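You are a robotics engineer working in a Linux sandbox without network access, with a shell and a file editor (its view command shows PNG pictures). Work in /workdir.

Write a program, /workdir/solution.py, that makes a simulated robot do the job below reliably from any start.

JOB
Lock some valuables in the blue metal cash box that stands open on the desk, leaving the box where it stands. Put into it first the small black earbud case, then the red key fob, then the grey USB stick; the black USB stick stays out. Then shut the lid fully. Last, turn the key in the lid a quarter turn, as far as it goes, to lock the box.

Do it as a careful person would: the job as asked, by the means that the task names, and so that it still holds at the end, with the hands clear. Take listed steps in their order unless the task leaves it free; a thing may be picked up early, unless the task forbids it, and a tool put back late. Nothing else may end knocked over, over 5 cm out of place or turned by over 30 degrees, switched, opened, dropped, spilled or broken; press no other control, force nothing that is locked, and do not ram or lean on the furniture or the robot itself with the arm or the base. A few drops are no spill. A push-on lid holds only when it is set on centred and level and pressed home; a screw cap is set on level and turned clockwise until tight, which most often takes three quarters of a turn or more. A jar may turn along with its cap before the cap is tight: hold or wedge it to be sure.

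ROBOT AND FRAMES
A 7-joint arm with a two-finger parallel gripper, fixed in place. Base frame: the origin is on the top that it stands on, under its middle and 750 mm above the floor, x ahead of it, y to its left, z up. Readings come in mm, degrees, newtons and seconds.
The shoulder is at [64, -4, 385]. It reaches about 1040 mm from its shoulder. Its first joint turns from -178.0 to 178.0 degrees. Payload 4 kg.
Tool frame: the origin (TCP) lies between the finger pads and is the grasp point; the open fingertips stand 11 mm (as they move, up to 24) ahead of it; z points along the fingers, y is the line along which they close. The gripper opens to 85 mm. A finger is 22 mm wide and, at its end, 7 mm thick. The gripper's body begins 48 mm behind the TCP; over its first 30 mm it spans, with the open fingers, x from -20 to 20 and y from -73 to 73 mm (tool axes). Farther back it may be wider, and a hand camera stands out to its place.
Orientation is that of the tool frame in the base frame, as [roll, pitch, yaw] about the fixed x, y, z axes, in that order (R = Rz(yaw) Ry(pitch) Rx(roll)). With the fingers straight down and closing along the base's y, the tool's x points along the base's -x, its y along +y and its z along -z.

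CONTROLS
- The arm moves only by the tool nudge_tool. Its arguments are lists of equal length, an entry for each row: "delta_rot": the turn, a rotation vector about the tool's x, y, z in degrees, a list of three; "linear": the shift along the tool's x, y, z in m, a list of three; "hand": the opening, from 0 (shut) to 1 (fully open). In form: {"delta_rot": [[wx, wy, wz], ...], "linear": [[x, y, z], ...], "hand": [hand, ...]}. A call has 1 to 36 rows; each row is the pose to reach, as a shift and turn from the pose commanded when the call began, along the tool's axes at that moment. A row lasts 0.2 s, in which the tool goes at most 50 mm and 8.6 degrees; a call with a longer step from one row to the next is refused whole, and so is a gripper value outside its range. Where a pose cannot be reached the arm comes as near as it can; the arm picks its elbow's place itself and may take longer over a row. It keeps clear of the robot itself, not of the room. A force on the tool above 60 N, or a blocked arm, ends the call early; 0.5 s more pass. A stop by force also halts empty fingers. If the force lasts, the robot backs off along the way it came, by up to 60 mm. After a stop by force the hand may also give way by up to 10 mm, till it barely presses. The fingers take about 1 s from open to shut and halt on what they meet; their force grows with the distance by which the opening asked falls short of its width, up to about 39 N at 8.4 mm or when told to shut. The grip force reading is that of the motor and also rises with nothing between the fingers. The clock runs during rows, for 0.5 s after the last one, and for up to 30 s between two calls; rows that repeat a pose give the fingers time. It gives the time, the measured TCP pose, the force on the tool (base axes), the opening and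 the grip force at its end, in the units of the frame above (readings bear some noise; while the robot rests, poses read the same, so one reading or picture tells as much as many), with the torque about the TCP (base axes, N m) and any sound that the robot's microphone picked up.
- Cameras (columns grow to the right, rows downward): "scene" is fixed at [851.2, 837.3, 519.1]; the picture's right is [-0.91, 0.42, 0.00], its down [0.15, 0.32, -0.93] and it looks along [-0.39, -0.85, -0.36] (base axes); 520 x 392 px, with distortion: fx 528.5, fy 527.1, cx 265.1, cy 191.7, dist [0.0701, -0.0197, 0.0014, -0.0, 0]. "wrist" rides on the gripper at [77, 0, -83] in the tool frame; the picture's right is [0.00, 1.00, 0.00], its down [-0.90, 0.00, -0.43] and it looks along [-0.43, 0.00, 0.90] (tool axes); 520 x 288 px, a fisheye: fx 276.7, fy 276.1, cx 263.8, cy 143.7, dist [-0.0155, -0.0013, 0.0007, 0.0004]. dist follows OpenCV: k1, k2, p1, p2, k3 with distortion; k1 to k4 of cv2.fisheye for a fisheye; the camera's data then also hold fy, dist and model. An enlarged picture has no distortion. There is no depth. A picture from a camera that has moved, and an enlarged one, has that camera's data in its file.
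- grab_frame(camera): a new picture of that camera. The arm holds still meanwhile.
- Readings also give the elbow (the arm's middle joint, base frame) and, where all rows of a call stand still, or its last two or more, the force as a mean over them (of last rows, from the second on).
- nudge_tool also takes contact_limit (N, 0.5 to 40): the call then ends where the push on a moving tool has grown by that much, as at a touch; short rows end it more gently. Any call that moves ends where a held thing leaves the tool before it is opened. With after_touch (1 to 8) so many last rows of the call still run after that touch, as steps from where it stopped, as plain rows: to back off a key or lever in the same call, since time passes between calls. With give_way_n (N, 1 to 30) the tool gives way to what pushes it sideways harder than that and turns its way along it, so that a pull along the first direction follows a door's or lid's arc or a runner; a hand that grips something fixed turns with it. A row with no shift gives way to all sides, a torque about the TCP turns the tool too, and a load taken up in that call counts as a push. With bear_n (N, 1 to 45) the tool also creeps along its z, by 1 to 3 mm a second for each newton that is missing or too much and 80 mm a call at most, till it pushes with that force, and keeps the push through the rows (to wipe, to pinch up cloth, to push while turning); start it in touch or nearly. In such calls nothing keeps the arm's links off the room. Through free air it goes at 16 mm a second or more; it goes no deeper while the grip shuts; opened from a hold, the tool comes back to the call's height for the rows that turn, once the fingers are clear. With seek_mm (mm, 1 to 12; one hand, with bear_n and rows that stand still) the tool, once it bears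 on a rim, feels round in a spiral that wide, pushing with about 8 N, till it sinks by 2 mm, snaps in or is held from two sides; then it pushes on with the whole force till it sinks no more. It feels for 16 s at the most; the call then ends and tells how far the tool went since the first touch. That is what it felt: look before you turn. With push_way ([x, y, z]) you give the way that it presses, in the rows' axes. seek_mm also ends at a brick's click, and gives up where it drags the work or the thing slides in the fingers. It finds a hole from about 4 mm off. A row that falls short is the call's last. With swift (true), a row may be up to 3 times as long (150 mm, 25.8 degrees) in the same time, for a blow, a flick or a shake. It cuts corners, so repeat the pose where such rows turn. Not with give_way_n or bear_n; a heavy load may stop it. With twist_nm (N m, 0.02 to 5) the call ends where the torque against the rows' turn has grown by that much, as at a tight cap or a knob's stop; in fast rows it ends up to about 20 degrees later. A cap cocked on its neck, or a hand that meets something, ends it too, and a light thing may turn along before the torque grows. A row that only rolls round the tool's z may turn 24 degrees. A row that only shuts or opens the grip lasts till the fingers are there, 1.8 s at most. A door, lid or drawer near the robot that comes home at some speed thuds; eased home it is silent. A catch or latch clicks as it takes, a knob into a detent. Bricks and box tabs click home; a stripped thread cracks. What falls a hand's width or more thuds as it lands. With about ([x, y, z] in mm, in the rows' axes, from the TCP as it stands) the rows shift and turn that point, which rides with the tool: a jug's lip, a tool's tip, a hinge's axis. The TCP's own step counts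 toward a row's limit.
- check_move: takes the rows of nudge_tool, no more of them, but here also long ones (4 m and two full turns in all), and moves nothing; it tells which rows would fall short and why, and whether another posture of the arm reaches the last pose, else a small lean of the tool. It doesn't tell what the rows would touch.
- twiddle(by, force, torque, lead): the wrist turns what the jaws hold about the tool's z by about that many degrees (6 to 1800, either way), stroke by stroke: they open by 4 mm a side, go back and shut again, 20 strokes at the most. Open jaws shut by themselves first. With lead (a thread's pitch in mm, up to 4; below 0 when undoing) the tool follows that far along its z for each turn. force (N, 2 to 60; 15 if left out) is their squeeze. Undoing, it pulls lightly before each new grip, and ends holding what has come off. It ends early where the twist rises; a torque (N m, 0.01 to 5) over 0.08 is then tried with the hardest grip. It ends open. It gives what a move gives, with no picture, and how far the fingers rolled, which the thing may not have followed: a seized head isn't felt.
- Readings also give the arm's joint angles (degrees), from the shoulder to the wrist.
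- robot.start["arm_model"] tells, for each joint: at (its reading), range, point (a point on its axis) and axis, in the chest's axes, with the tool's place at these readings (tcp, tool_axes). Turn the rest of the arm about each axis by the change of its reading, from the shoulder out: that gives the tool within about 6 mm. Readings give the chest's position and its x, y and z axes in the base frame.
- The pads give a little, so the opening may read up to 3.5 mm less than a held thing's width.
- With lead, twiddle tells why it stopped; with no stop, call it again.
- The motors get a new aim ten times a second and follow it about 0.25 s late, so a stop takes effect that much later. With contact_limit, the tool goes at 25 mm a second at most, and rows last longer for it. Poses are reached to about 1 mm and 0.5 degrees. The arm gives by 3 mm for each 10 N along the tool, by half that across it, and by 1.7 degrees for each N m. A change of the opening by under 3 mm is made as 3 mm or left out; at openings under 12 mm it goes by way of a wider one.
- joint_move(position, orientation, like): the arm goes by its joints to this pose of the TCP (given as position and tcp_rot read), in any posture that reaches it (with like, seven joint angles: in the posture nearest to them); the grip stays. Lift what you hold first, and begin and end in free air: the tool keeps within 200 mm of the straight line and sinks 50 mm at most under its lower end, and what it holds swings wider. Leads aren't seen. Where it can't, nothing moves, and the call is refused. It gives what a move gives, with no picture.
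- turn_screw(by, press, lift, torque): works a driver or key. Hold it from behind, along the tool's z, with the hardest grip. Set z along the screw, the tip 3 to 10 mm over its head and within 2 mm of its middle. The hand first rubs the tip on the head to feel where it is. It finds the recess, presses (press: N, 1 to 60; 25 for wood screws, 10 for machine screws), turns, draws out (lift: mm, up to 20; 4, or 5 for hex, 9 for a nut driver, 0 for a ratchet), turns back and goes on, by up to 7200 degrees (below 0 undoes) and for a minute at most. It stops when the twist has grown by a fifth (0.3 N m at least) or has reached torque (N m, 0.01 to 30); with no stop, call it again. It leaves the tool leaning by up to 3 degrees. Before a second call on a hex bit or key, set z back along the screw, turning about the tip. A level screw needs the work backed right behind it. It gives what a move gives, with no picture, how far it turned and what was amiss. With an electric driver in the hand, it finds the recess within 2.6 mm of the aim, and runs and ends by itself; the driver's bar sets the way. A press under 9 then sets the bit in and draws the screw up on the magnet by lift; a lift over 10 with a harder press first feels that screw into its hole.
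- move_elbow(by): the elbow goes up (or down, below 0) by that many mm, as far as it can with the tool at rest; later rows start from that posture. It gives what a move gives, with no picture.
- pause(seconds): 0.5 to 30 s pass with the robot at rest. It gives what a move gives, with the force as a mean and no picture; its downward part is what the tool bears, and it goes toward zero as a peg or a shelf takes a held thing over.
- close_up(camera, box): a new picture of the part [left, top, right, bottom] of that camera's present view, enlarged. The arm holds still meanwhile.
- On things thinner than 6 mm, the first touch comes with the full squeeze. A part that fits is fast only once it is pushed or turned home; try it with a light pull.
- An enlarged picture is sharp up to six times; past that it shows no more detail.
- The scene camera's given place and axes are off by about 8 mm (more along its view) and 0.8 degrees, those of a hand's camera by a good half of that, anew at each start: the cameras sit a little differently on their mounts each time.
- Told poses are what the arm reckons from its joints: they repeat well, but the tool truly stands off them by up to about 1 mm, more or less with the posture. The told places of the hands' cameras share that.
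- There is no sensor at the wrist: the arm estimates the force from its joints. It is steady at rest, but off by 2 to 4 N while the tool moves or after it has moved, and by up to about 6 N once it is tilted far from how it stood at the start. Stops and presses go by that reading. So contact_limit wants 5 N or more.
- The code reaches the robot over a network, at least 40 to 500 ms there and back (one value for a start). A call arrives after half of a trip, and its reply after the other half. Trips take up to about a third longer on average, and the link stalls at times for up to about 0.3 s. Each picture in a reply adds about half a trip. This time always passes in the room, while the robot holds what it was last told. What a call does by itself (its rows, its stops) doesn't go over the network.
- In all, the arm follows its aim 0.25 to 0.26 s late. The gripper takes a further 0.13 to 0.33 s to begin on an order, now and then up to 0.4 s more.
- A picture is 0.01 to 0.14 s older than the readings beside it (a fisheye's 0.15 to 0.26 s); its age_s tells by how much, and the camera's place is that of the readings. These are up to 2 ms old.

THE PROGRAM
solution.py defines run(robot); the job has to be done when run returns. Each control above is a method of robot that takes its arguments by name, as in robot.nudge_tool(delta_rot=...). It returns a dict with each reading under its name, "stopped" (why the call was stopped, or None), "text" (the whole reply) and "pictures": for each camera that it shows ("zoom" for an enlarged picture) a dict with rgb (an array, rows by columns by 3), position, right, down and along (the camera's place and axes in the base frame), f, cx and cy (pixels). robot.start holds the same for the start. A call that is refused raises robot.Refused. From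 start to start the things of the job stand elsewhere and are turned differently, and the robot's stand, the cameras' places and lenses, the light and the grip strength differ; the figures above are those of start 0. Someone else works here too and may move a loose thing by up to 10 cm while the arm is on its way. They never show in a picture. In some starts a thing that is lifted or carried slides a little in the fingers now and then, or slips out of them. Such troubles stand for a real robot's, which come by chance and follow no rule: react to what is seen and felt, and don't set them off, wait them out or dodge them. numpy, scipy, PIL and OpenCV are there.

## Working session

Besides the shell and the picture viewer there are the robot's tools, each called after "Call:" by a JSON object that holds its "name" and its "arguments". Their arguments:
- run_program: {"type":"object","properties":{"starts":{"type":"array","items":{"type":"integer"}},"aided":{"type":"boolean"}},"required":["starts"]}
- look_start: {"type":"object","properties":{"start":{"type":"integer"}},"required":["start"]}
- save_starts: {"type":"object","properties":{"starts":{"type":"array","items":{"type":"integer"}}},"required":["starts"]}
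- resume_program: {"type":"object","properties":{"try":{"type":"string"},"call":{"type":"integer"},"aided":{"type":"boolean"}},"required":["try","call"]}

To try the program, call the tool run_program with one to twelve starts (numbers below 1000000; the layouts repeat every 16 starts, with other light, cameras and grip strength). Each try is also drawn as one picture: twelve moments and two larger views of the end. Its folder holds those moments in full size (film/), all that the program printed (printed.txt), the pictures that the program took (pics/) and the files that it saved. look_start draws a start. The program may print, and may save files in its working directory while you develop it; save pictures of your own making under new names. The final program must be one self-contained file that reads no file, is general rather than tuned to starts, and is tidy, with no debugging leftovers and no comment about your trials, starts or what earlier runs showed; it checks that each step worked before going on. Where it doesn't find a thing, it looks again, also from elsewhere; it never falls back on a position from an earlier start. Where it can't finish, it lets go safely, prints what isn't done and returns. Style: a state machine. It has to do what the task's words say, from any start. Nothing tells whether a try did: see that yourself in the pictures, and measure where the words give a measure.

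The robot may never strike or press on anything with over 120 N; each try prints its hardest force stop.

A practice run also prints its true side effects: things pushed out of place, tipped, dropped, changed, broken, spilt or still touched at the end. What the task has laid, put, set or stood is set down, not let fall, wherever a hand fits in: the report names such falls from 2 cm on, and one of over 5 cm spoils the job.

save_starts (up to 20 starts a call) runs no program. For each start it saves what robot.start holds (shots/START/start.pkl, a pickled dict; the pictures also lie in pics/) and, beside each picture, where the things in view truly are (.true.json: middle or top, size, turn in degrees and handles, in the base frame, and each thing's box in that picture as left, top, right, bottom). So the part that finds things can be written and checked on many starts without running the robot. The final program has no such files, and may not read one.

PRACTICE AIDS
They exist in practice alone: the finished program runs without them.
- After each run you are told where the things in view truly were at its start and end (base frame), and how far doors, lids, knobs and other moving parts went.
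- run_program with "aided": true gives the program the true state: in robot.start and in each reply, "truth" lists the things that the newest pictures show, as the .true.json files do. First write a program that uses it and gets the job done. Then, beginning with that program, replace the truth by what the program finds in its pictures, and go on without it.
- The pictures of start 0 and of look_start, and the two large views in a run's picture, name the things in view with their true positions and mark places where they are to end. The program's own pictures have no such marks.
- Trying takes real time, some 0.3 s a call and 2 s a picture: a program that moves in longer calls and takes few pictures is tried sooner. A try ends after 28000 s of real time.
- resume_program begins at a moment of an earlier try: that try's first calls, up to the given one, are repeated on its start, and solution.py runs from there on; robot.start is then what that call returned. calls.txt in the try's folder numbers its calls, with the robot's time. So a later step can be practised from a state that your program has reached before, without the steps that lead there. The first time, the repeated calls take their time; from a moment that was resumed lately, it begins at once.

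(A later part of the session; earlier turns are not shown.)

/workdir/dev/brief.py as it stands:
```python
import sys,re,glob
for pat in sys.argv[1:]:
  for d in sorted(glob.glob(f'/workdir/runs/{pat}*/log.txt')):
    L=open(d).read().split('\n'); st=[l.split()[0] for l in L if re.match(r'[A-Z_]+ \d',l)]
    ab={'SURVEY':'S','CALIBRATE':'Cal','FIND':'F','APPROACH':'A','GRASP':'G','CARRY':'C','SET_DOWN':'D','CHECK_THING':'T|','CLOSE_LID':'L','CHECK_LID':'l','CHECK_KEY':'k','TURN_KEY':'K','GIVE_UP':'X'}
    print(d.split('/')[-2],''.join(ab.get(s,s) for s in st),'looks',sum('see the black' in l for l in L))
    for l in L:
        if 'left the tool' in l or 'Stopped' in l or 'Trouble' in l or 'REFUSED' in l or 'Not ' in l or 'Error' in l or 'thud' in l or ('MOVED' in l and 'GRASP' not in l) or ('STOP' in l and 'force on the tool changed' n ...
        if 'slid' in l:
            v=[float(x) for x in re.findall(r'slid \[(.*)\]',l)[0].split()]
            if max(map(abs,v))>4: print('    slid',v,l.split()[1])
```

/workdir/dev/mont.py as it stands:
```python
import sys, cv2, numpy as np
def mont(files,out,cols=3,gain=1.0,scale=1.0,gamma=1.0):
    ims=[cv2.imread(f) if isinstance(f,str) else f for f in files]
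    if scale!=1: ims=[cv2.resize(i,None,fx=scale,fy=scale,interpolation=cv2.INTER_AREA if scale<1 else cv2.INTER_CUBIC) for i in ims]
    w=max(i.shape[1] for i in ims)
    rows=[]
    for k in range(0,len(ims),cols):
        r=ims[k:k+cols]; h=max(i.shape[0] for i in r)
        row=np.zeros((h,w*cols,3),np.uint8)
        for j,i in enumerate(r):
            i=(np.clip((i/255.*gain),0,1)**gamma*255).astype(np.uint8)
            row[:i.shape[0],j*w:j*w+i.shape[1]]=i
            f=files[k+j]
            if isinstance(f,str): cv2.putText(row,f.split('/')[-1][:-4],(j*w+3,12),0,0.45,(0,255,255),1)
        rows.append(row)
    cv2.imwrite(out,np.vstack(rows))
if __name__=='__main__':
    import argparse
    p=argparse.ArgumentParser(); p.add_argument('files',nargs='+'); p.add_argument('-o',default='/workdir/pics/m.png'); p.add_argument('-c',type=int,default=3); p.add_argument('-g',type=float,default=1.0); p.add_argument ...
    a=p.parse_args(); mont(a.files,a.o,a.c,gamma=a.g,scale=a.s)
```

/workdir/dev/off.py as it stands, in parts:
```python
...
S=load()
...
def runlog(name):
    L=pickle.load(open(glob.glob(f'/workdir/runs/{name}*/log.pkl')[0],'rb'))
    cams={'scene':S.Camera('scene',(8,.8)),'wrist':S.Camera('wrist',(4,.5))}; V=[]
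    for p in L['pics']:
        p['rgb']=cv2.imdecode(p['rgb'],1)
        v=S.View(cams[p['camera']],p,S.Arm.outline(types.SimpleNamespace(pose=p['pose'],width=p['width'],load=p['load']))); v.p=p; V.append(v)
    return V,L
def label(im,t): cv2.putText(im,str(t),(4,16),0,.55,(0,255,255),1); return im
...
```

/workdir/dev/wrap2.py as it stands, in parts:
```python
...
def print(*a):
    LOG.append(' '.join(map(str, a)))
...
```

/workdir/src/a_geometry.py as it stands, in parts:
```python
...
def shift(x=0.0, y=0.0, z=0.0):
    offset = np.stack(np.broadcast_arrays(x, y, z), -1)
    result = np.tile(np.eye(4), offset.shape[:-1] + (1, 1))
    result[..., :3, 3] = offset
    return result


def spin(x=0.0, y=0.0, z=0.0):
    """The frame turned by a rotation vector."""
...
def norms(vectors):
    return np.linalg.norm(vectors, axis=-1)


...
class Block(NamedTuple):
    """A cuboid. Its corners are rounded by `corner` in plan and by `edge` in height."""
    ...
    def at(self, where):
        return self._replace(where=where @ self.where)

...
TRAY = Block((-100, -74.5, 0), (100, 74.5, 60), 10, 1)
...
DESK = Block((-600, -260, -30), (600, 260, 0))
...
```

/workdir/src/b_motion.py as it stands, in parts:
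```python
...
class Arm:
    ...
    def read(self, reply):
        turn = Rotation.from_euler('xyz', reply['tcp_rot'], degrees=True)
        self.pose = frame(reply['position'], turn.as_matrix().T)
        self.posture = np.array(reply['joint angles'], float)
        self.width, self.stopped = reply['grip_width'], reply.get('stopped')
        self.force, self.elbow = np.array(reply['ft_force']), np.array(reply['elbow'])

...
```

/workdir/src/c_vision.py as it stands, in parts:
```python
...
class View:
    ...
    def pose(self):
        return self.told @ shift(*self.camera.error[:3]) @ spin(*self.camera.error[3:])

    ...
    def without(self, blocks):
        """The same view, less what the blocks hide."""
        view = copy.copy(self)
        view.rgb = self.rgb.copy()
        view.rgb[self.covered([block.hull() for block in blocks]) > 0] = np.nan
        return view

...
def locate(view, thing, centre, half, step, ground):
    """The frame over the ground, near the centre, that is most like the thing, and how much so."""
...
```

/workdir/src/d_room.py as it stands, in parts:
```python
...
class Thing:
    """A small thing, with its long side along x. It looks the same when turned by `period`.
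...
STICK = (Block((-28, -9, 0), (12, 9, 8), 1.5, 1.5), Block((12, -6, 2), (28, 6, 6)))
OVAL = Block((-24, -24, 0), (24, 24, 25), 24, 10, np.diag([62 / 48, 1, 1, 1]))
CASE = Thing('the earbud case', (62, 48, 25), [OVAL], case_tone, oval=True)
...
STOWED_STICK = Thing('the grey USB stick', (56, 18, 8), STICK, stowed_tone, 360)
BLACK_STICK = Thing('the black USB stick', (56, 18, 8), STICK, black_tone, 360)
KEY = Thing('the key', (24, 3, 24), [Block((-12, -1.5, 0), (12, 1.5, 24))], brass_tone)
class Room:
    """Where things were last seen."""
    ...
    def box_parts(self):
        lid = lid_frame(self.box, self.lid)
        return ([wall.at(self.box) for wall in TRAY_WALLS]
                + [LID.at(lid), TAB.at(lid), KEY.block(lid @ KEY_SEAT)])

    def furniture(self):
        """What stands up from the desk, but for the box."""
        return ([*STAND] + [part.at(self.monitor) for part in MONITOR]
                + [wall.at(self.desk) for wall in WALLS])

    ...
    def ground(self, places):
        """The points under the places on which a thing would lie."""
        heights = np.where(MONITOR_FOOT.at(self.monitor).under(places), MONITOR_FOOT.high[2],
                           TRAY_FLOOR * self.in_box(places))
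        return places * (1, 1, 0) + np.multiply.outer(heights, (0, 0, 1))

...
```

Call:
{"name": "run_program", "arguments": {"starts": [37,39,40,42,43,44,45,46,47,53,57,60], "aided": true}}

```text
start 37: the program ran to its end; ended at 384 s after 160 calls; force stops 0; side effects: none; picture: runs/036_start37/film.png
truly, at the start (base frame, mm): earbud case middle [744.0, 32.0, 13.0], turned -161.0 degrees; cash box middle [384.0, 85.0, 30.0], turned -81.0 degrees; key fob middle [615.0, 120.0, 6.0], turned -138.0 degrees; USB stick middle [180.0, -222.0, 4.0], turned 180.0 degrees; cash box lid middle [478.0, 99.0, 138.0], turned to 100.0 degrees (shut 0.0, open 100.0); cash box key middle [501.0, 103.0, 178.0], turned to 90.0 degrees (shut 0.0, open 90.0); monitor middle [537.0, -135.0, 211.0], turned 180.0 degrees; coin middle [397.0, 72.0, 5.0], turned -85.0 degrees; coin middle [404.0, 30.0, 6.0], turned -78.0 degrees; coin middle [393.0, 118.0, 5.0], turned -79.0 degrees; coin middle [346.0, 66.0, 5.0], turned -77.0 degrees; coin middle [384.0, 163.0, 6.0], turned -77.0 degrees; coin middle [349.0, 18.0, 5.0], turned -86.0 degrees; coin middle [330.0, 114.0, 5.0], turned -77.0 degrees; coin middle [323.0, 153.0, 6.0], turned -86.0 degrees
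truly, at the end (base frame, mm): cash box middle [390.0, 91.0, 30.0], turned -78.0 degrees; cash box lid middle [389.0, 90.0, 65.0], turned to -0.0 degrees (shut 0.0, open 100.0); cash box key middle [346.0, 81.0, 82.0], turned to 0.0 degrees (shut 0.0, open 90.0); monitor middle [537.0, -135.0, 211.0], turned 180.0 degrees; USB stick middle [220.0, -222.0, 4.0], turned 180.0 degrees; desk drawer key middle [255.0, 203.0, -78.0], turned to 0.0 degrees (shut 0.0, open 90.0); desk drawer middle [126.0, 39.0, -113.0], slid to 0.0 (shut 0.0, open 320.0); monitor cord middle [652.0, -242.0, 57.0]
truly, parts that move: cash box lid turns from 0 (shut) to 100 (open) degrees: 100 at the start, -0 to 100 on the way, -0 at the end; cash box key turns from 0 (shut) to 90 (open) degrees: 90 at the start, -0 to 90 on the way, 0 at the end; desk drawer key turns from 0 (shut) to 90 (open) degrees: 0 at the start, 0 to 0 on the way, 0 at the end; desk drawer slides from 0 (shut) to 320 (open) mm: 0 at the start, 0 to 0 on the way, 0 at the end
The lid is shut and the key is turned.

start 39: the program ran to its end; ended at 365 s after 144 calls; force stops 0; side effects: none; picture: runs/036_start39/film.png
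truly, at the start (base frame, mm): earbud case middle [914.0, 40.0, 13.0], turned 141.0 degrees; cash box middle [494.0, 123.0, 30.0], turned 93.0 degrees; key fob middle [821.0, 145.0, 6.0], turned 148.0 degrees; USB stick middle [180.0, -222.0, 4.0], turned 180.0 degrees; cash box lid middle [399.0, 117.0, 138.0], turned to 100.0 degrees (shut 0.0, open 100.0); cash box key middle [376.0, 116.0, 178.0], turned to 90.0 degrees (shut 0.0, open 90.0); monitor middle [537.0, -135.0, 211.0], turned 180.0 degrees; coin middle [479.0, 179.0, 6.0], turned 97.0 degrees; coin middle [482.0, 137.0, 5.0], turned 90.0 degrees; coin middle [482.0, 91.0, 5.0], turned 96.0 degrees; coin middle [535.0, 187.0, 5.0], turned 89.0 degrees; coin middle [534.0, 139.0, 5.0], turned 98.0 degrees; coin middle [487.0, 46.0, 6.0], turned 97.0 degrees; coin middle [545.0, 89.0, 5.0], turned 98.0 degrees; coin middle [549.0, 49.0, 6.0], turned 89.0 degrees
truly, at the end (base frame, mm): cash box middle [495.0, 122.0, 30.0], turned 96.0 degrees; cash box lid middle [497.0, 122.0, 65.0], turned to -0.0 degrees (shut 0.0, open 100.0); cash box key middle [540.0, 126.0, 82.0], turned to 0.0 degrees (shut 0.0, open 90.0); monitor middle [537.0, -135.0, 211.0], turned 180.0 degrees; monitor cord middle [653.0, -241.0, 57.0]; PIN note middle [910.0, 120.0, 1.0], its own corners [[933.0, 156.0, 0.0], [874.0, 143.0, 0.0], [887.0, 84.0, 0.0], [946.0, 97.0, 0.0]], 100% lying open; desk drawer key middle [255.0, 203.0, -78.0], turned to 0.0 degrees (shut 0.0, open 90.0)
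truly, parts that move: cash box lid turns from 0 (shut) to 100 (open) degrees: 100 at the start, -0 to 100 on the way, -0 at the end; cash box key turns from 0 (shut) to 90 (open) degrees: 90 at the start, -0 to 90 on the way, 0 at the end; desk drawer key turns from 0 (shut) to 90 (open) degrees: 0 at the start, 0 to 0 on the way, 0 at the end; desk drawer slides from 0 (shut) to 320 (open) mm: 0 at the start, 0 to 0 on the way, 0 at the end
The lid is shut and the key is turned.

start 40: the program ran to its end; ended at 547 s after 212 calls; force stops 0; side effects: none; picture: runs/036_start40/film.png
truly, at the start (base frame, mm): earbud case middle [131.0, -813.0, 13.0], turned 29.0 degrees; cash box middle [95.0, -345.0, 30.0], turned 18.0 degrees; key fob middle [68.0, -582.0, 6.0], turned 128.0 degrees; USB stick middle [-222.0, -180.0, 4.0], turned 90.0 degrees; cash box lid middle [65.0, -255.0, 138.0], turned to 100.0 degrees (shut 0.0, open 100.0); monitor middle [-135.0, -537.0, 211.0], turned 90.0 degrees; coin middle [38.0, -417.0, 6.0], turned 14.0 degrees; coin middle [75.0, -403.0, 5.0], turned 23.0 degrees; coin middle [19.0, -358.0, 6.0], turned 22.0 degrees; coin middle [121.0, -379.0, 5.0], turned 22.0 degrees; coin middle [61.0, -342.0, 5.0], turned 21.0 degrees; coin middle [106.0, -330.0, 5.0], turned 14.0 degrees; coin middle [167.0, -368.0, 5.0], turned 14.0 degrees; coin middle [145.0, -316.0, 6.0], turned 22.0 degrees
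truly, at the end (base frame, mm): cash box middle [95.0, -345.0, 30.0], turned 21.0 degrees; cash box lid middle [96.0, -346.0, 65.0], turned to -0.0 degrees (shut 0.0, open 100.0); cash box key middle [111.0, -387.0, 82.0], turned to 0.0 degrees (shut 0.0, open 90.0); monitor middle [-135.0, -537.0, 211.0], turned 90.0 degrees; desk drawer key middle [203.0, -255.0, -78.0], turned to 0.0 degrees (shut 0.0, open 90.0)
truly, parts that move: cash box lid turns from 0 (shut) to 100 (open) degrees: 100 at the start, -0 to 100 on the way, -0 at the end; cash box key turns from 0 (shut) to 90 (open) degrees: 90 at the start, -0 to 90 on the way, 0 at the end; desk drawer key turns from 0 (shut) to 90 (open) degrees: 0 at the start, 0 to 0 on the way, 0 at the end; desk drawer slides from 0 (shut) to 320 (open) mm: 0 at the start, 0 to 0 on the way, 0 at the end; monitor power point switch turns from -8 (shut) to 8 (open) degrees: 8 at the start, 8 to 8 on the way, 8 at the end
The lid is shut and the key is turned.

start 42: the program ran to its end; ended at 375 s after 152 calls; force stops 0; side effects: none; picture: runs/036_start42/film.png
truly, at the start (base frame, mm): earbud case middle [771.0, -1.0, 13.0], turned -172.0 degrees; cash box middle [396.0, 102.0, 30.0], turned 79.0 degrees; key fob middle [640.0, 38.0, 6.0], turned 126.0 degrees; USB stick middle [180.0, -222.0, 4.0], turned 180.0 degrees; cash box lid middle [303.0, 120.0, 138.0], turned to 100.0 degrees (shut 0.0, open 100.0); cash box key middle [280.0, 124.0, 178.0], turned to 90.0 degrees (shut 0.0, open 90.0); monitor middle [537.0, -135.0, 211.0], turned 180.0 degrees; monitor plug middle [690.0, -329.0, 150.0], turned 180.0 degrees
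truly, at the end (base frame, mm): cash box middle [397.0, 102.0, 30.0], turned 81.0 degrees; cash box lid middle [398.0, 101.0, 65.0], turned to -0.0 degrees (shut 0.0, open 100.0); cash box key middle [441.0, 95.0, 82.0], turned to 0.0 degrees (shut 0.0, open 90.0); monitor middle [537.0, -135.0, 211.0], turned 180.0 degrees; monitor cord middle [653.0, -241.0, 57.0]; desk drawer key middle [255.0, 203.0, -78.0], turned to 0.0 degrees (shut 0.0, open 90.0); USB stick middle [220.0, -222.0, 4.0], turned 180.0 degrees
truly, parts that move: cash box lid turns from 0 (shut) to 100 (open) degrees: 100 at the start, -0 to 100 on the way, -0 at the end; cash box key turns from 0 (shut) to 90 (open) degrees: 90 at the start, -0 to 90 on the way, 0 at the end; desk drawer key turns from 0 (shut) to 90 (open) degrees: 0 at the start, 0 to 0 on the way, 0 at the end; desk drawer slides from 0 (shut) to 320 (open) mm: 0 at the start, 0 to 0 on the way, 0 at the end
The lid is shut and the key is turned.

start 43: the program ran to its end; ended at 396 s after 147 calls; force stops 0; side effects: none; picture: runs/036_start43/film.png
truly, at the start (base frame, mm): earbud case middle [270.0, -829.0, 13.0], turned 13.0 degrees; cash box middle [200.0, -303.0, 30.0], turned 19.0 degrees; key fob middle [262.0, -552.0, 6.0], turned 151.0 degrees; USB stick middle [-122.0, -180.0, 4.0], turned 90.0 degrees; cash box lid middle [169.0, -213.0, 138.0], turned to 100.0 degrees (shut 0.0, open 100.0); monitor middle [-35.0, -537.0, 211.0], turned 90.0 degrees; coin middle [226.0, -337.0, 5.0], turned 23.0 degrees; coin middle [272.0, -325.0, 5.0], turned 15.0 degrees
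truly, at the end (base frame, mm): cash box middle [198.0, -304.0, 30.0], turned 22.0 degrees; cash box lid middle [199.0, -306.0, 65.0], turned to -0.0 degrees (shut 0.0, open 100.0); cash box key middle [215.0, -346.0, 82.0], turned to 0.0 degrees (shut 0.0, open 90.0); monitor middle [-35.0, -537.0, 211.0], turned 90.0 degrees; desk drawer key middle [303.0, -255.0, -78.0], turned to 0.0 degrees (shut 0.0, open 90.0); USB stick middle [-122.0, -220.0, 4.0], turned 90.0 degrees; desk drawer middle [139.0, -126.0, -113.0], slid to 0.0 (shut 0.0, open 320.0); monitor cord middle [-141.0, -653.0, 57.0]
truly, parts that move: cash box lid turns from 0 (shut) to 100 (open) degrees: 100 at the start, -0 to 100 on the way, -0 at the end; cash box key turns from 0 (shut) to 90 (open) degrees: 90 at the start, -0 to 90 on the way, 0 at the end; desk drawer key turns from 0 (shut) to 90 (open) degrees: 0 at the start, 0 to 0 on the way, 0 at the end; desk drawer slides from 0 (shut) to 320 (open) mm: 0 at the start, 0 to 0 on the way, 0 at the end
The lid is shut and the key is turned.

start 44: the simulator could not run this start; take another

start 45: the program ran to its end; ended at 357 s after 147 calls; force stops 0; side effects: none; picture: runs/036_start45/film.png
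truly, at the start (base frame, mm): earbud case middle [700.0, 108.0, 13.0], turned 82.0 degrees; cash box middle [362.0, 104.0, 30.0], turned 71.0 degrees; key fob middle [798.0, 49.0, 6.0], turned 10.0 degrees; USB stick middle [130.0, -222.0, 4.0], turned 180.0 degrees; cash box lid middle [272.0, 135.0, 138.0], turned to 100.0 degrees (shut 0.0, open 100.0); cash box key middle [250.0, 142.0, 178.0], turned to 90.0 degrees (shut 0.0, open 90.0); monitor middle [487.0, -135.0, 211.0], turned 180.0 degrees; coin middle [424.0, 147.0, 5.0], turned 67.0 degrees; coin middle [369.0, 162.0, 6.0], turned 75.0 degrees; coin middle [405.0, 103.0, 5.0], turned 75.0 degrees; coin middle [356.0, 122.0, 5.0], turned 67.0 degrees; coin middle [396.0, 53.0, 5.0], turned 75.0 degrees; coin middle [339.0, 78.0, 5.0], turned 74.0 degrees; coin middle [384.0, 15.0, 6.0], turned 67.0 degrees; coin middle [326.0, 35.0, 6.0], turned 75.0 degrees
truly, at the end (base frame, mm): cash box middle [363.0, 104.0, 30.0], turned 73.0 degrees; cash box lid middle [364.0, 103.0, 65.0], turned to -0.0 degrees (shut 0.0, open 100.0); cash box key middle [406.0, 91.0, 82.0], turned to 0.0 degrees (shut 0.0, open 90.0); monitor middle [487.0, -135.0, 211.0], turned 180.0 degrees; monitor cord middle [603.0, -241.0, 57.0]; desk drawer key middle [205.0, 203.0, -78.0], turned to 0.0 degrees (shut 0.0, open 90.0); USB stick middle [170.0, -222.0, 4.0], turned 180.0 degrees
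truly, parts that move: cash box lid turns from 0 (shut) to 100 (open) degrees: 100 at the start, -0 to 100 on the way, -0 at the end; cash box key turns from 0 (shut) to 90 (open) degrees: 90 at the start, -0 to 90 on the way, 0 at the end; desk drawer key turns from 0 (shut) to 90 (open) degrees: 0 at the start, 0 to 0 on the way, 0 at the end; desk drawer slides from 0 (shut) to 320 (open) mm: 0 at the start, 0 to 0 on the way, 0 at the end
The lid is shut and the key is turned.

start 46: the program ran to its end; ended at 442 s after 160 calls; force stops 0; side effects: none; picture: runs/036_start46/film.png
truly, at the start (base frame, mm): earbud case middle [538.0, 139.0, 13.0], turned -87.0 degrees; cash box middle [390.0, 111.0, 30.0], turned -88.0 degrees; key fob middle [616.0, 34.0, 6.0], turned -100.0 degrees; USB stick middle [180.0, -222.0, 4.0], turned 180.0 degrees; cash box lid middle [485.0, 114.0, 138.0], turned to 100.0 degrees (shut 0.0, open 100.0); cash box key middle [508.0, 115.0, 178.0], turned to 90.0 degrees (shut 0.0, open 90.0); monitor middle [537.0, -135.0, 211.0], turned 180.0 degrees; coin middle [402.0, 96.0, 5.0], turned -92.0 degrees; coin middle [403.0, 54.0, 6.0], turned -85.0 degrees; coin middle [403.0, 143.0, 5.0], turned -86.0 degrees; coin middle [399.0, 188.0, 6.0], turned -84.0 degrees; coin middle [350.0, 96.0, 5.0], turned -84.0 degrees; coin middle [348.0, 48.0, 5.0], turned -92.0 degrees; coin middle [340.0, 147.0, 5.0], turned -84.0 degrees; coin middle [337.0, 186.0, 6.0], turned -92.0 degrees
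truly, at the end (base frame, mm): cash box middle [389.0, 112.0, 30.0], turned -87.0 degrees; cash box lid middle [387.0, 112.0, 65.0], turned to -0.0 degrees (shut 0.0, open 100.0); cash box key middle [344.0, 110.0, 82.0], turned to 0.0 degrees (shut 0.0, open 90.0); monitor middle [537.0, -135.0, 211.0], turned 180.0 degrees; desk drawer key middle [255.0, 203.0, -78.0], turned to 0.0 degrees (shut 0.0, open 90.0); USB stick middle [220.0, -222.0, 4.0], turned 180.0 degrees; desk drawer middle [126.0, 39.0, -113.0], slid to 0.0 (shut 0.0, open 320.0)
truly, parts that move: cash box lid turns from 0 (shut) to 100 (open) degrees: 100 at the start, -0 to 100 on the way, -0 at the end; cash box key turns from 0 (shut) to 90 (open) degrees: 90 at the start, -0 to 90 on the way, 0 at the end; desk drawer key turns from 0 (shut) to 90 (open) degrees: 0 at the start, 0 to 0 on the way, 0 at the end; desk drawer slides from 0 (shut) to 320 (open) mm: 0 at the start, 0 to 0 on the way, 0 at the end
The lid is shut and the key is turned.

start 47: the program ran to its end; ended at 356 s after 149 calls; force stops 0; side effects: none; picture: runs/036_start47/film.png
truly, at the start (base frame, mm): earbud case middle [849.0, -4.0, 13.0], turned 162.0 degrees; cash box middle [303.0, 106.0, 30.0], turned 54.0 degrees; key fob middle [658.0, -3.0, 6.0], turned -10.0 degrees; USB stick middle [180.0, -222.0, 4.0], turned 180.0 degrees; cash box lid middle [226.0, 162.0, 138.0], turned to 100.0 degrees (shut 0.0, open 100.0); cash box key middle [207.0, 176.0, 178.0], turned to 90.0 degrees (shut 0.0, open 90.0); monitor middle [537.0, -135.0, 211.0], turned 180.0 degrees; monitor power point switch middle [690.0, -337.0, 202.0], turned to 8.0 degrees (shut -8.0, open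 8.0)
truly, at the end (base frame, mm): cash box middle [302.0, 104.0, 30.0], turned 56.0 degrees; cash box lid middle [304.0, 103.0, 65.0], turned to -0.0 degrees (shut 0.0, open 100.0); cash box key middle [340.0, 79.0, 82.0], turned to -0.0 degrees (shut 0.0, open 90.0); monitor middle [537.0, -135.0, 211.0], turned 180.0 degrees; USB stick middle [220.0, -222.0, 4.0], turned 180.0 degrees; desk drawer key middle [255.0, 203.0, -78.0], turned to 0.0 degrees (shut 0.0, open 90.0); desk drawer middle [126.0, 39.0, -113.0], slid to 0.0 (shut 0.0, open 320.0); monitor cord middle [652.0, -242.0, 57.0]
truly, parts that move: cash box lid turns from 0 (shut) to 100 (open) degrees: 100 at the start, -0 to 100 on the way, -0 at the end; cash box key turns from 0 (shut) to 90 (open) degrees: 90 at the start, -0 to 90 on the way, -0 at the end; monitor power point switch turns from -8 (shut) to 8 (open) degrees: 8 at the start, 8 to 8 on the way, 8 at the end; desk drawer key turns from 0 (shut) to 90 (open) degrees: 0 at the start, 0 to 0 on the way, 0 at the end; desk drawer slides from 0 (shut) to 320 (open) mm: 0 at the start, 0 to 0 on the way, 0 at the end
The lid is shut and the key is turned.

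start 53: the program ran to its end; ended at 338 s after 146 calls; force stops 0; side effects: none; picture: runs/036_start53/film.png
truly, at the start (base frame, mm): earbud case middle [744.0, 32.0, 13.0], turned -161.0 degrees; cash box middle [384.0, 85.0, 30.0], turned -81.0 degrees; key fob middle [615.0, 120.0, 6.0], turned -138.0 degrees; USB stick middle [180.0, -222.0, 4.0], turned 180.0 degrees; cash box lid middle [478.0, 99.0, 138.0], turned to 100.0 degrees (shut 0.0, open 100.0); cash box key middle [501.0, 103.0, 178.0], turned to 90.0 degrees (shut 0.0, open 90.0); coin middle [384.0, 163.0, 6.0], turned -77.0 degrees; coin middle [393.0, 118.0, 5.0], turned -79.0 degrees; coin middle [323.0, 153.0, 6.0], turned -86.0 degrees; coin middle [330.0, 114.0, 5.0], turned -77.0 degrees; coin middle [397.0, 72.0, 5.0], turned -85.0 degrees
truly, at the end (base frame, mm): cash box middle [390.0, 90.0, 30.0], turned -78.0 degrees; cash box lid middle [388.0, 89.0, 65.0], turned to -0.0 degrees (shut 0.0, open 100.0); cash box key middle [346.0, 80.0, 82.0], turned to 0.0 degrees (shut 0.0, open 90.0); monitor middle [537.0, -135.0, 211.0], turned 180.0 degrees; USB stick middle [220.0, -222.0, 4.0], turned 180.0 degrees; desk drawer key middle [255.0, 203.0, -78.0], turned to 0.0 degrees (shut 0.0, open 90.0); desk drawer middle [126.0, 39.0, -113.0], slid to 0.0 (shut 0.0, open 320.0); monitor cord middle [652.0, -242.0, 57.0]
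truly, parts that move: cash box lid turns from 0 (shut) to 100 (open) degrees: 100 at the start, -0 to 100 on the way, -0 at the end; cash box key turns from 0 (shut) to 90 (open) degrees: 90 at the start, -0 to 90 on the way, 0 at the end; desk drawer key turns from 0 (shut) to 90 (open) degrees: 0 at the start, 0 to 0 on the way, 0 at the end; desk drawer slides from 0 (shut) to 320 (open) mm: 0 at the start, 0 to 0 on the way, 0 at the end
The lid is shut and the key is turned.

start 57: the program ran to its end; ended at 399 s after 159 calls; force stops 0; side effects: none; picture: runs/036_start57/film.png
truly, at the start (base frame, mm): earbud case middle [444.0, 53.0, 13.0], turned -82.0 degrees; cash box middle [297.0, 141.0, 30.0], turned -175.0 degrees; key fob middle [613.0, 152.0, 6.0], turned -22.0 degrees; USB stick middle [130.0, -222.0, 4.0], turned 180.0 degrees; cash box lid middle [305.0, 46.0, 138.0], turned to 100.0 degrees (shut 0.0, open 100.0); monitor middle [487.0, -135.0, 211.0], turned 180.0 degrees; coin middle [375.0, 136.0, 6.0], turned -171.0 degrees; coin middle [369.0, 197.0, 6.0], turned -179.0 degrees
truly, at the end (base frame, mm): cash box middle [298.0, 141.0, 30.0], turned -172.0 degrees; cash box lid middle [297.0, 143.0, 65.0], turned to -0.0 degrees (shut 0.0, open 100.0); cash box key middle [292.0, 186.0, 82.0], turned to 0.0 degrees (shut 0.0, open 90.0); desk drawer key middle [205.0, 203.0, -78.0], turned to 0.0 degrees (shut 0.0, open 90.0); monitor middle [487.0, -135.0, 211.0], turned 180.0 degrees
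truly, parts that move: cash box lid turns from 0 (shut) to 100 (open) degrees: 100 at the start, -0 to 100 on the way, -0 at the end; cash box key turns from 0 (shut) to 90 (open) degrees: 90 at the start, -0 to 90 on the way, 0 at the end; desk drawer key turns from 0 (shut) to 90 (open) degrees: 0 at the start, 0 to 0 on the way, 0 at the end; desk drawer slides from 0 (shut) to 320 (open) mm: 0 at the start, 0 to 0 on the way, 0 at the end
The lid is shut and the key is turned.

start 60: the program ran to its end; ended at 326 s after 139 calls; force stops 0; side effects: none; picture: runs/036_start60/film.png
truly, at the start (base frame, mm): earbud case middle [700.0, 9.0, 13.0], turned -140.0 degrees; cash box middle [422.0, 79.0, 30.0], turned 13.0 degrees; key fob middle [795.0, 16.0, 6.0], turned 56.0 degrees; USB stick middle [130.0, -222.0, 4.0], turned 180.0 degrees; cash box lid middle [400.0, 171.0, 138.0], turned to 100.0 degrees (shut 0.0, open 100.0); cash box key middle [395.0, 194.0, 178.0], turned to 90.0 degrees (shut 0.0, open 90.0); monitor middle [487.0, -135.0, 211.0], turned 180.0 degrees; monitor power point switch middle [640.0, -337.0, 202.0], turned to 8.0 degrees (shut -8.0, open 8.0); monitor plug middle [640.0, -329.0, 150.0], turned 180.0 degrees
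truly, at the end (base frame, mm): cash box middle [422.0, 77.0, 30.0], turned 15.0 degrees; cash box lid middle [422.0, 75.0, 65.0], turned to -0.0 degrees (shut 0.0, open 100.0); cash box key middle [433.0, 34.0, 82.0], turned to -0.0 degrees (shut 0.0, open 90.0); monitor middle [487.0, -135.0, 211.0], turned 180.0 degrees; monitor cord middle [602.0, -242.0, 57.0]; USB stick middle [170.0, -222.0, 4.0], turned 180.0 degrees; desk drawer key middle [205.0, 203.0, -78.0], turned to 0.0 degrees (shut 0.0, open 90.0); PIN note middle [860.0, 120.0, 1.0], its own corners [[883.0, 155.0, 0.0], [825.0, 143.0, 0.0], [837.0, 84.0, 0.0], [896.0, 97.0, 0.0]], 100% lying open
truly, parts that move: cash box lid turns from 0 (shut) to 100 (open) degrees: 100 at the start, -0 to 100 on the way, -0 at the end; cash box key turns from 0 (shut) to 90 (open) degrees: 90 at the start, -0 to 90 on the way, -0 at the end; monitor power point switch turns from -8 (shut) to 8 (open) degrees: 8 at the start, 8 to 8 on the way, 8 at the end; desk drawer key turns from 0 (shut) to 90 (open) degrees: 0 at the start, 0 to 0 on the way, 0 at the end; desk drawer slides from 0 (shut) to 320 (open) mm: 0 at the start, 0 to 0 on the way, 0 at the end
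The lid is shut and the key is turned.
```

```bash
cd /workdir && python3 dev/brief.py 036
```

```text
036_start37 SCalFAGCDT|FAGCFAGCDT|FAGCDT|LlkKlk looks 2
    STOP 62 joint_move [597.4, 41.7, 169.6] [1.6, 0.4, -1.7] 0.0 the held thing left the tool; the commanded pose is now the  None
    slid [-0.9, -0.0, 4.6] 117
    MOVED earbud case [390.0, 29.0, 19.0] [395.0, 32.0, 19.0] 9 CLOSE_LID 133
    MOVED cash box [384.0, 85.0, 30.0] [389.0, 88.0, 30.0] 0 CLOSE_LID 133
    STOP 136 nudge_tool [294.9, 74.1, 86.7] [0.4, -0.3, -1.0] 64.4 None thud
036_start39 SCalFAGCDT|FAGCDT|FAGCDT|LlkKlk looks 2
036_start40 SCalFAGCDT|FAGCDT|FAGCDT|FLlkKlk looks 4
    slid [0.3, 0.0, 4.4] 63
    slid [-0.1, 0.2, 4.8] 94
    MOVED key fob [149.0, -328.0, 13.0] [157.0, -323.0, 13.0] 7 SET_DOWN 96
    Not seen in the box, where the grey USB stick was let go, nor anywhere else.
036_start42 SCalFAGFAAGCDT|FAGCDT|FAGCDT|LlkKlk looks 2
    STOP 124 nudge_tool [486.7, 86.6, 82.2] [-3.9, -3.6, 6.4] 49.9 None thud
036_start43 SCalFAGCDT|FAGCDT|FAGCDT|LlkKlk looks 2
036_start45 SCalFAAAGCDT|FAGCDT|FAGCDT|LlkKlk looks 2
    MOVED earbud case [700.0, 108.0, 13.0] [693.0, 59.0, 13.0] 0 APPROACH 30
    MOVED earbud case [693.0, 59.0, 13.0] [692.0, 49.0, 13.0] 0 APPROACH 31
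    MOVED earbud case [692.0, 49.0, 13.0] [690.0, 39.0, 13.0] 0 APPROACH 32
036_start46 SCalFAFAGCDT|FAGCDT|FAGCDT|LlkKlk looks 2
036_start47 SCalFAGCDT|FAGCDT|FAGCDT|LlkKlk looks 2
    slid [0.1, -0.5, 4.7] 73
    slid [0.5, -0.8, 4.5] 106
036_start53 SCalFAGCDT|FAGCDT|FAGCDT|LlkKlk looks 2
    MOVED earbud case [391.0, 27.0, 19.0] [397.0, 30.0, 19.0] 10 CLOSE_LID 119
    MOVED cash box [384.0, 85.0, 30.0] [389.0, 88.0, 30.0] 0 CLOSE_LID 119
    MOVED USB stick [347.0, 87.0, 10.0] [352.0, 89.0, 10.0] 90 CLOSE_LID 119
    STOP 122 nudge_tool [295.4, 72.6, 86.8] [-0.5, 1.1, 0.0] 64.3 None thud
036_start57 SCalFAAGCDT|FAGCDT|FAGCDT|LlkKlk looks 2
036_start60 SCalFAGCDT|FAGCDT|FAGCDT|LlkKlk looks 2
```

```bash
cd /workdir && grep -n -A32 "^CARRY" runs/036_start40/log.txt | sed -n '/18\.0/,$p' | cut -c1-190 | head -50
```

```text
65-     at [-222.4 -179.4   25.2] [-148.   51.    0.  128.   -1.    1.  -32.] 18.0 [3.0, -1.1, 3.5]
66-   MOVED USB stick [-222.0, -179.0, 4.0] [-221.0, -179.0, 79.0] 90 GRASP 86
67-     at [-222.  -179.5   99.6] [-147.   38.    1.  128.   -1.   13.  -31.] 18.0 [0.9, -4.2, -1.2]
68-     at [-221.9 -179.4   99.4] [-147.   38.    1.  128.   -1.   13.  -31.] 18.0 [0.9, -4.1, -1.3]
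69:CARRY 87 221.0 [-222. -179.   99.] [-147.   38.    1.  128.   -1.   13.  -31.] w 18.0 cpu 44
70-     via [-125.  -81.  169.] 18.0 226.3
71-     via [-64. -91. 228.] 18.0 229.1
72-     via [ -18. -240.  256.] 18.0 232.4
73-     via [   6. -326.  274.] 18.0 233.6
74-     via [ 127. -370.  110.] 18.0 237.2
75-   search [  93.6 -344.    18.5] 0.41
76-   fit 2 [  95.4 -344.    18.6  100. ] 0.129 ('err', array([0.7, 0.8, 0.6]))
77-   fit 2 [  95.4 -344.    18.6  100. ] 0.130 ('err', array([0.7, 0.8, 0.6]))
78-SET_DOWN 94 237.2 [ 127. -370.  110.] [-102.   44.  -31.  119.   46.   29.  144.] w 18.0 cpu 47 slid [-0.1  0.2  4.8] 95
79-   MOVED key fob [149.0, -328.0, 13.0] [157.0, -323.0, 13.0] 7 SET_DOWN 96
80-   STOP 96 nudge_tool [127.1, -370.5, 37.6] [1.6, -1.8, 0.4] 0.0 stopped in row 5: the force on the tool changed by as much a None
81-   STOP 97 nudge_tool [126.9, -370.6, 30.6] [2.1, -0.9, 1.1] 0.0 stopped in row 8: the force on the tool changed by as much a None
82-CHECK_THING 99 249.2 [ 127. -370.  110.] [-102.   44.  -31.  119.   46.   30.  144.] w 9.9 cpu 47
83-   search [  96.  -346.4   19.3] 0.48
84-   fit 2 [  95.7 -343.9   18.5   99.8] 0.191 ('err', array([1. , 0.8, 0.5]))
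85-   fit 2 [  95.7 -343.9   18.5   99.8] 0.191 ('err', array([1. , 0.8, 0.5]))
86-   see the grey USB stick 0.00  
87-   see the earbud case 0.67 [  64.7 -338.9  126. ] ('err', array([-1.1,  0.3,  3. ]))
88-   see the key fob 0.55 [ 157.7 -325.9   30. ] ('err', array([0.8, 2.9, 2. ]))
89-   search [  95.5 -346.6   18.8] 0.47
90-   fit 2 [  95.4 -344.4   18.6   99.9] 0.169 ('err', array([0.6, 0.4, 0.6]))
91-   fit 2 [  95.4 -344.4   18.6  100. ] 0.164 ('err', array([0.5, 0.4, 0.6]))
92-   see the grey USB stick 0.00  
93-   see the earbud case 0.69 [  64.4 -339.4  126. ] ('err', array([-0.8, -0.1,  3. ]))
94-   see the key fob 0.49 [ 157.4 -326.4   30. ] ('err', array([1.2, 3.2, 2. ]))
95-FIND 112 276.7 [ 149. -356.  222.] [ -65.   27.    3.  111.   12.   50. -132.] w 85.1 cpu 52
96-   see the grey USB stick 0.00  
97-   see the grey USB stick 0.00  
98-   see the grey USB stick 0.00  
99-   see the grey USB stick 0.07 [-222.9 -218.4    0. ] ('err', array([-239.6, -325.5,   74. ]))
100-   see the black USB stick 0.68 [-221.4 -218.4  180. ] ('err', array([-0.6, -1.6,  0. ]))
101-   see the grey USB stick 0.00  
```

```bash
cd /workdir/dev && cat > t45.py <<'E'
from off import *
V,L=runlog('036_start40')
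W=[v for v in V if v.p['todo']==1 and v.p['tag']=='CHECK_THING' and v.p['camera']=='wrist']
for v in W: print(v.p['n'],v.p['rgb'].shape,[(t['name'],t['centre'],t['yaw'],t.get('tilt')) for t in v.p['seen'] if t['name'] in('USB stick','black','key fob','earbud case')])
ims=[label(cv2.resize(np.ascontiguousarray((255*(v.p['rgb'][...,::-1]/255)**.6).astype(np.uint8)),(700,int(700*v.p['rgb'].shape[0]/v.p['rgb'].shape[1]))),v.p['n']) for v in W[1::2]]
h=max(i.shape[0] for i in ims)
cv2.imwrite('/workdir/pics/x.png',np.hstack([np.pad(i,((0,h-i.shape[0]),(0,0),(0,0))) for i in ims]))
E
OMP_NUM_THREADS=1 python3 t45.py
```

```text
103 (520, 520, 3) [('earbud case', [65.0, -340.0, 19.0], -57.0, 0), ('key fob', [157.0, -323.0, 13.0], -152.0, 7), ('USB stick', [156.0, -359.0, 16.0], -164.0, 90), ('black', [-222.0, -220.0, 4.0], 90.0, 90)]
105 (520, 520, 3) [('earbud case', [65.0, -340.0, 19.0], -57.0, 0), ('key fob', [157.0, -323.0, 13.0], -152.0, 7), ('USB stick', [156.0, -359.0, 16.0], -164.0, 90), ('black', [-222.0, -220.0, 4.0], 90.0, 90)]
110 (520, 520, 3) [('earbud case', [65.0, -340.0, 19.0], -57.0, 0), ('key fob', [157.0, -323.0, 13.0], -152.0, 7), ('USB stick', [156.0, -359.0, 16.0], -164.0, 90)]
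112 (520, 520, 3) [('earbud case', [65.0, -340.0, 19.0], -57.0, 0), ('key fob', [157.0, -323.0, 13.0], -152.0, 7), ('USB stick', [156.0, -359.0, 16.0], -164.0, 90)]
```

View /workdir/pics/x.png

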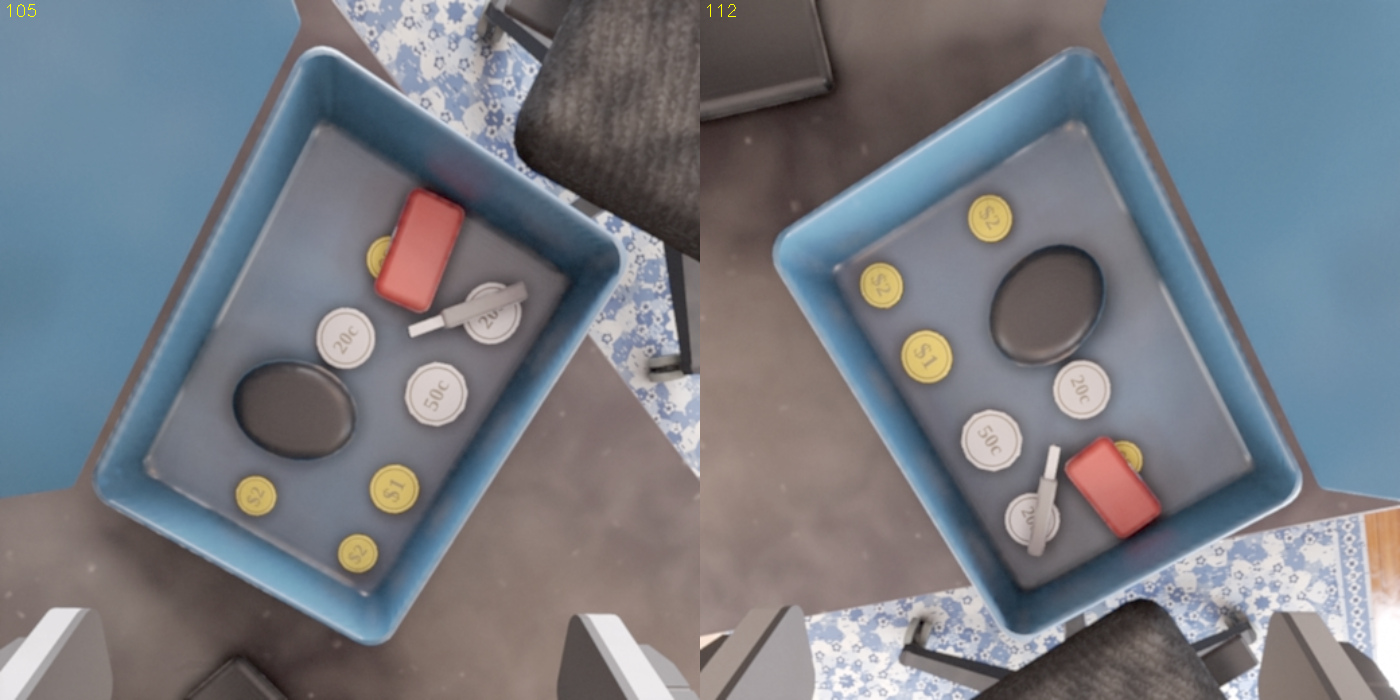

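```bash
cd /workdir && python3 - <<'E'
def sub(p,*pairs):
    s=open(p).read()
    for a,b in pairs:
        assert s.count(a)==1,(p,a,s.count(a))
        s=s.replace(a,b)
    open(p,'w').write(s)
sub('src/d_room.py',
("""OVAL = Block(""","""STICK_ON_EDGE = [part.at(shift(0, 4, 9) @ spin(x=90)) for part in STICK]
OVAL = Block("""),
("""BLACK_STICK = Thing(""","""TIPPED_STICK = Thing('the grey USB stick', (56, 8, 18), STICK_ON_EDGE, grey_tone, 360)
BLACK_STICK = Thing("""))
E
cat > dev/t46.py <<'E'
from off import *
# likeness of the stick's looks in logged tray and desk views: where it truly is, and elsewhere
names=sorted(d.split('/')[-2] for d in glob.glob('/workdir/runs/0[23]*/log.pkl') if d.split('/')[-2][:3] in('026','027','036'))[int(sys.argv[1])::2]
for name in names:
    V,L=runlog(name); out=[]
    for i,v in enumerate(V):
        p=v.p
        if p['camera']!='wrist' or p['tag'] not in('CHECK_THING','FIND'): continue
        r=p['room']; rm=S.Room(); rm.box,rm.monitor,rm.desk,rm.lid=r['box'],r['monitor'],r['desk'],r['lid']
        if p['tag']=='CHECK_THING':
            if V[i-1].p['camera']!='scene': continue
            place,half=rm.ground(rm.box[:3,3]),125
        else:
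            if len(out)>9: continue
            F=v.pose(); place,half=F[:3,3]-F[:3,2]*F[2,3]/F[2,2],200
        w=v.without(rm.furniture()+rm.box_parts()); t=p['T'].get('USB stick'); s=''
        for k,look,g in(('s',S.STOWED_STICK,S.TRAY.at(rm.box)),('t',S.TIPPED_STICK,S.DESK.at(rm.desk))):
            F,l=S.locate(w,look,place,half,max(half/135,1),g)
            if l>.15: s+='%s%.2f%s'%(k,l,'' if t and S.norms(F[:2,3]-t['centre'][:2])<15 else '!')
        out.append(p['tag'][0]+str(p['todo'])+':'+s)
    print(name,*[o for o in out if o[-1]!=':' or o=='C1:'],flush=True)
E
cd dev; (OMP_NUM_THREADS=1 python3 t46.py 0 > /tmp/a.txt 2>&1 & OMP_NUM_THREADS=1 python3 t46.py 1 > /tmp/b.txt 2>&1; wait); sort /tmp/a.txt /tmp/b.txt
```

```text
026_start14 F3:t0.36! F3:t0.32! F3:t0.51! F3:s0.34!t0.47! F2:t0.55! C2:t0.26! C1:s0.60t0.18 C1:s0.63t0.20
026_start18 F3:s0.15!t0.25! C3:t0.19! C3:t0.24! F2:t0.16! C2:s0.18!t0.17! C2:t0.18! F1:t0.32 C1:s0.50t0.19! C1:s0.53
026_start19 F3:t0.16! C3:t0.18! F2:t0.20! F1:t0.29 C1:s0.55t0.17 C1:s0.54t0.16
026_start21 F3:t0.28! C3:t0.27! C3:t0.33! F2:t0.27! F1:t0.16 C1:s0.65t0.18 C1:s0.66t0.19
026_start22 F3:t0.35! F3:t0.42! C3:t0.34! C3:t0.33! F2:t0.45! F1:t0.33 C1:s0.40t0.27! C1:s0.45t0.26!
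026_start23 F3:t0.21! F2:t0.16! F2:t0.19! F1:t0.31 C1:s0.51 C1:s0.55t0.15
026_start25 F3:t0.46! F2:t0.18! F2:t0.42! F1:t0.32 C1:s0.63t0.22 C1:s0.64t0.19
026_start26 F3:t0.54! F3:t0.25! C3:t0.39! C3:t0.38! F2:t0.44! C2:t0.40! C2:t0.37! F1:t0.27 C1:s0.48t0.21 C1:s0.52t0.35!
026_start27 F3:t0.21! C3:s0.19!t0.38! C3:t0.40! F2:t0.22! F2:t0.21! C2:t0.19! C2:s0.17!t0.34! F1:t0.29 C1:s0.35 C1:s0.44t0.21!
026_start30 F3:t0.33! F3:t0.23! F3:t0.30! F3:t0.17! F3:t0.37! F2:t0.20! C1:s0.62 C1:s0.62t0.21!
026_start31 F3:t0.30! F2:t0.25! F1:t0.30 C1:s0.55 C1:s0.58t0.19
026_start41 F3:t0.53!
027_start32 F3:t0.19! C3:t0.40! C3:t0.40! C2:t0.37! C2:t0.37! F1:t0.27 C1:s0.46t0.37! C1:s0.45t0.33!
027_start33 F3:t0.30! C3:t0.31! C3:t0.27! C2:t0.27! C2:t0.26! F1:t0.30 C1:s0.56t0.31! C1:s0.56t0.27!
027_start34 F3:t0.41! F3:t0.22! C3:t0.23! C3:t0.17! F2:t0.18! C2:s0.16!t0.29! C2:s0.18!t0.27! F1:t0.28 C1:s0.44t0.32! C1:s0.42t0.26!
027_start35 F3:t0.17! F3:t0.29! F2:t0.20! F1:t0.30 C1:s0.60 C1:s0.64t0.17
027_start36 F3:t0.15! C3:t0.17! C3:t0.19! F2:t0.55! C2:t0.21! F1:t0.32 C1:s0.37t0.27! C1:s0.42t0.17!
027_start37 F3:t0.53! F3:t0.28! F2:t0.26!
027_start38 F3:t0.27! F3:t0.43! F3:t0.19! F3:t0.21! C3:t0.28! F2:t0.47! C2:t0.30! C1:s0.45t0.19 C1:s0.50t0.18!
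027_start41 F3:t0.45! F1:t0.34 C1:s0.38t0.18 C1:s0.46t0.16
036_start37 F3:t0.34! F2:t0.26! F2:t0.41! F1:t0.33 C1:s0.59t0.22 C1:s0.63t0.19
036_start39 F3:t0.18! F2:t0.16! C2:s0.16! F1:t0.29 C1:s0.45t0.23 C1:s0.45t0.19
036_start40 F3:t0.25! C3:t0.40! C3:t0.38! F2:t0.44! F1:t0.29 C1:t0.31 C1:t0.31 C1:t0.39
036_start42 F3:t0.28! F3:t0.28! F2:t0.56! F1:t0.32 C1:s0.59t0.20 C1:s0.62t0.16
036_start43 F3:t0.18! C3:s0.17!t0.16! F2:t0.21! C2:s0.16! F1:t0.33 C1:s0.46 C1:s0.50
036_start45 F3:t0.31! F2:t0.21! F1:t0.33 C1:s0.53t0.18 C1:s0.55t0.24
036_start46 F3:t0.20! F3:t0.15! C3:t0.39! C3:t0.15! F2:t0.50! C2:t0.29! C2:t0.29! F1:t0.34 C1:s0.59t0.19 C1:s0.63t0.19
036_start47 F3:t0.17! C3:s0.24!t0.35! C3:s0.24!t0.35! F2:t0.16! C2:s0.29!t0.37! C2:s0.29!t0.36! F1:t0.35 C1:s0.43t0.36! C1:s0.51t0.35!
036_start53 F3:t0.46! F2:t0.36! C2:s0.18! F1:t0.29 C1:s0.58t0.16 C1:s0.59t0.16
036_start57 F3:t0.22! F3:t0.25! F3:t0.21! F3:t0.41! C3:t0.24! C3:t0.26! C2:t0.26! C2:t0.25! C1:s0.52t0.23 C1:s0.57t0.23!
036_start60 C3:t0.22! C3:t0.36! F2:t0.17! C2:t0.18! F1:t0.31 C1:s0.56t0.41! C1:s0.55t0.40!
```

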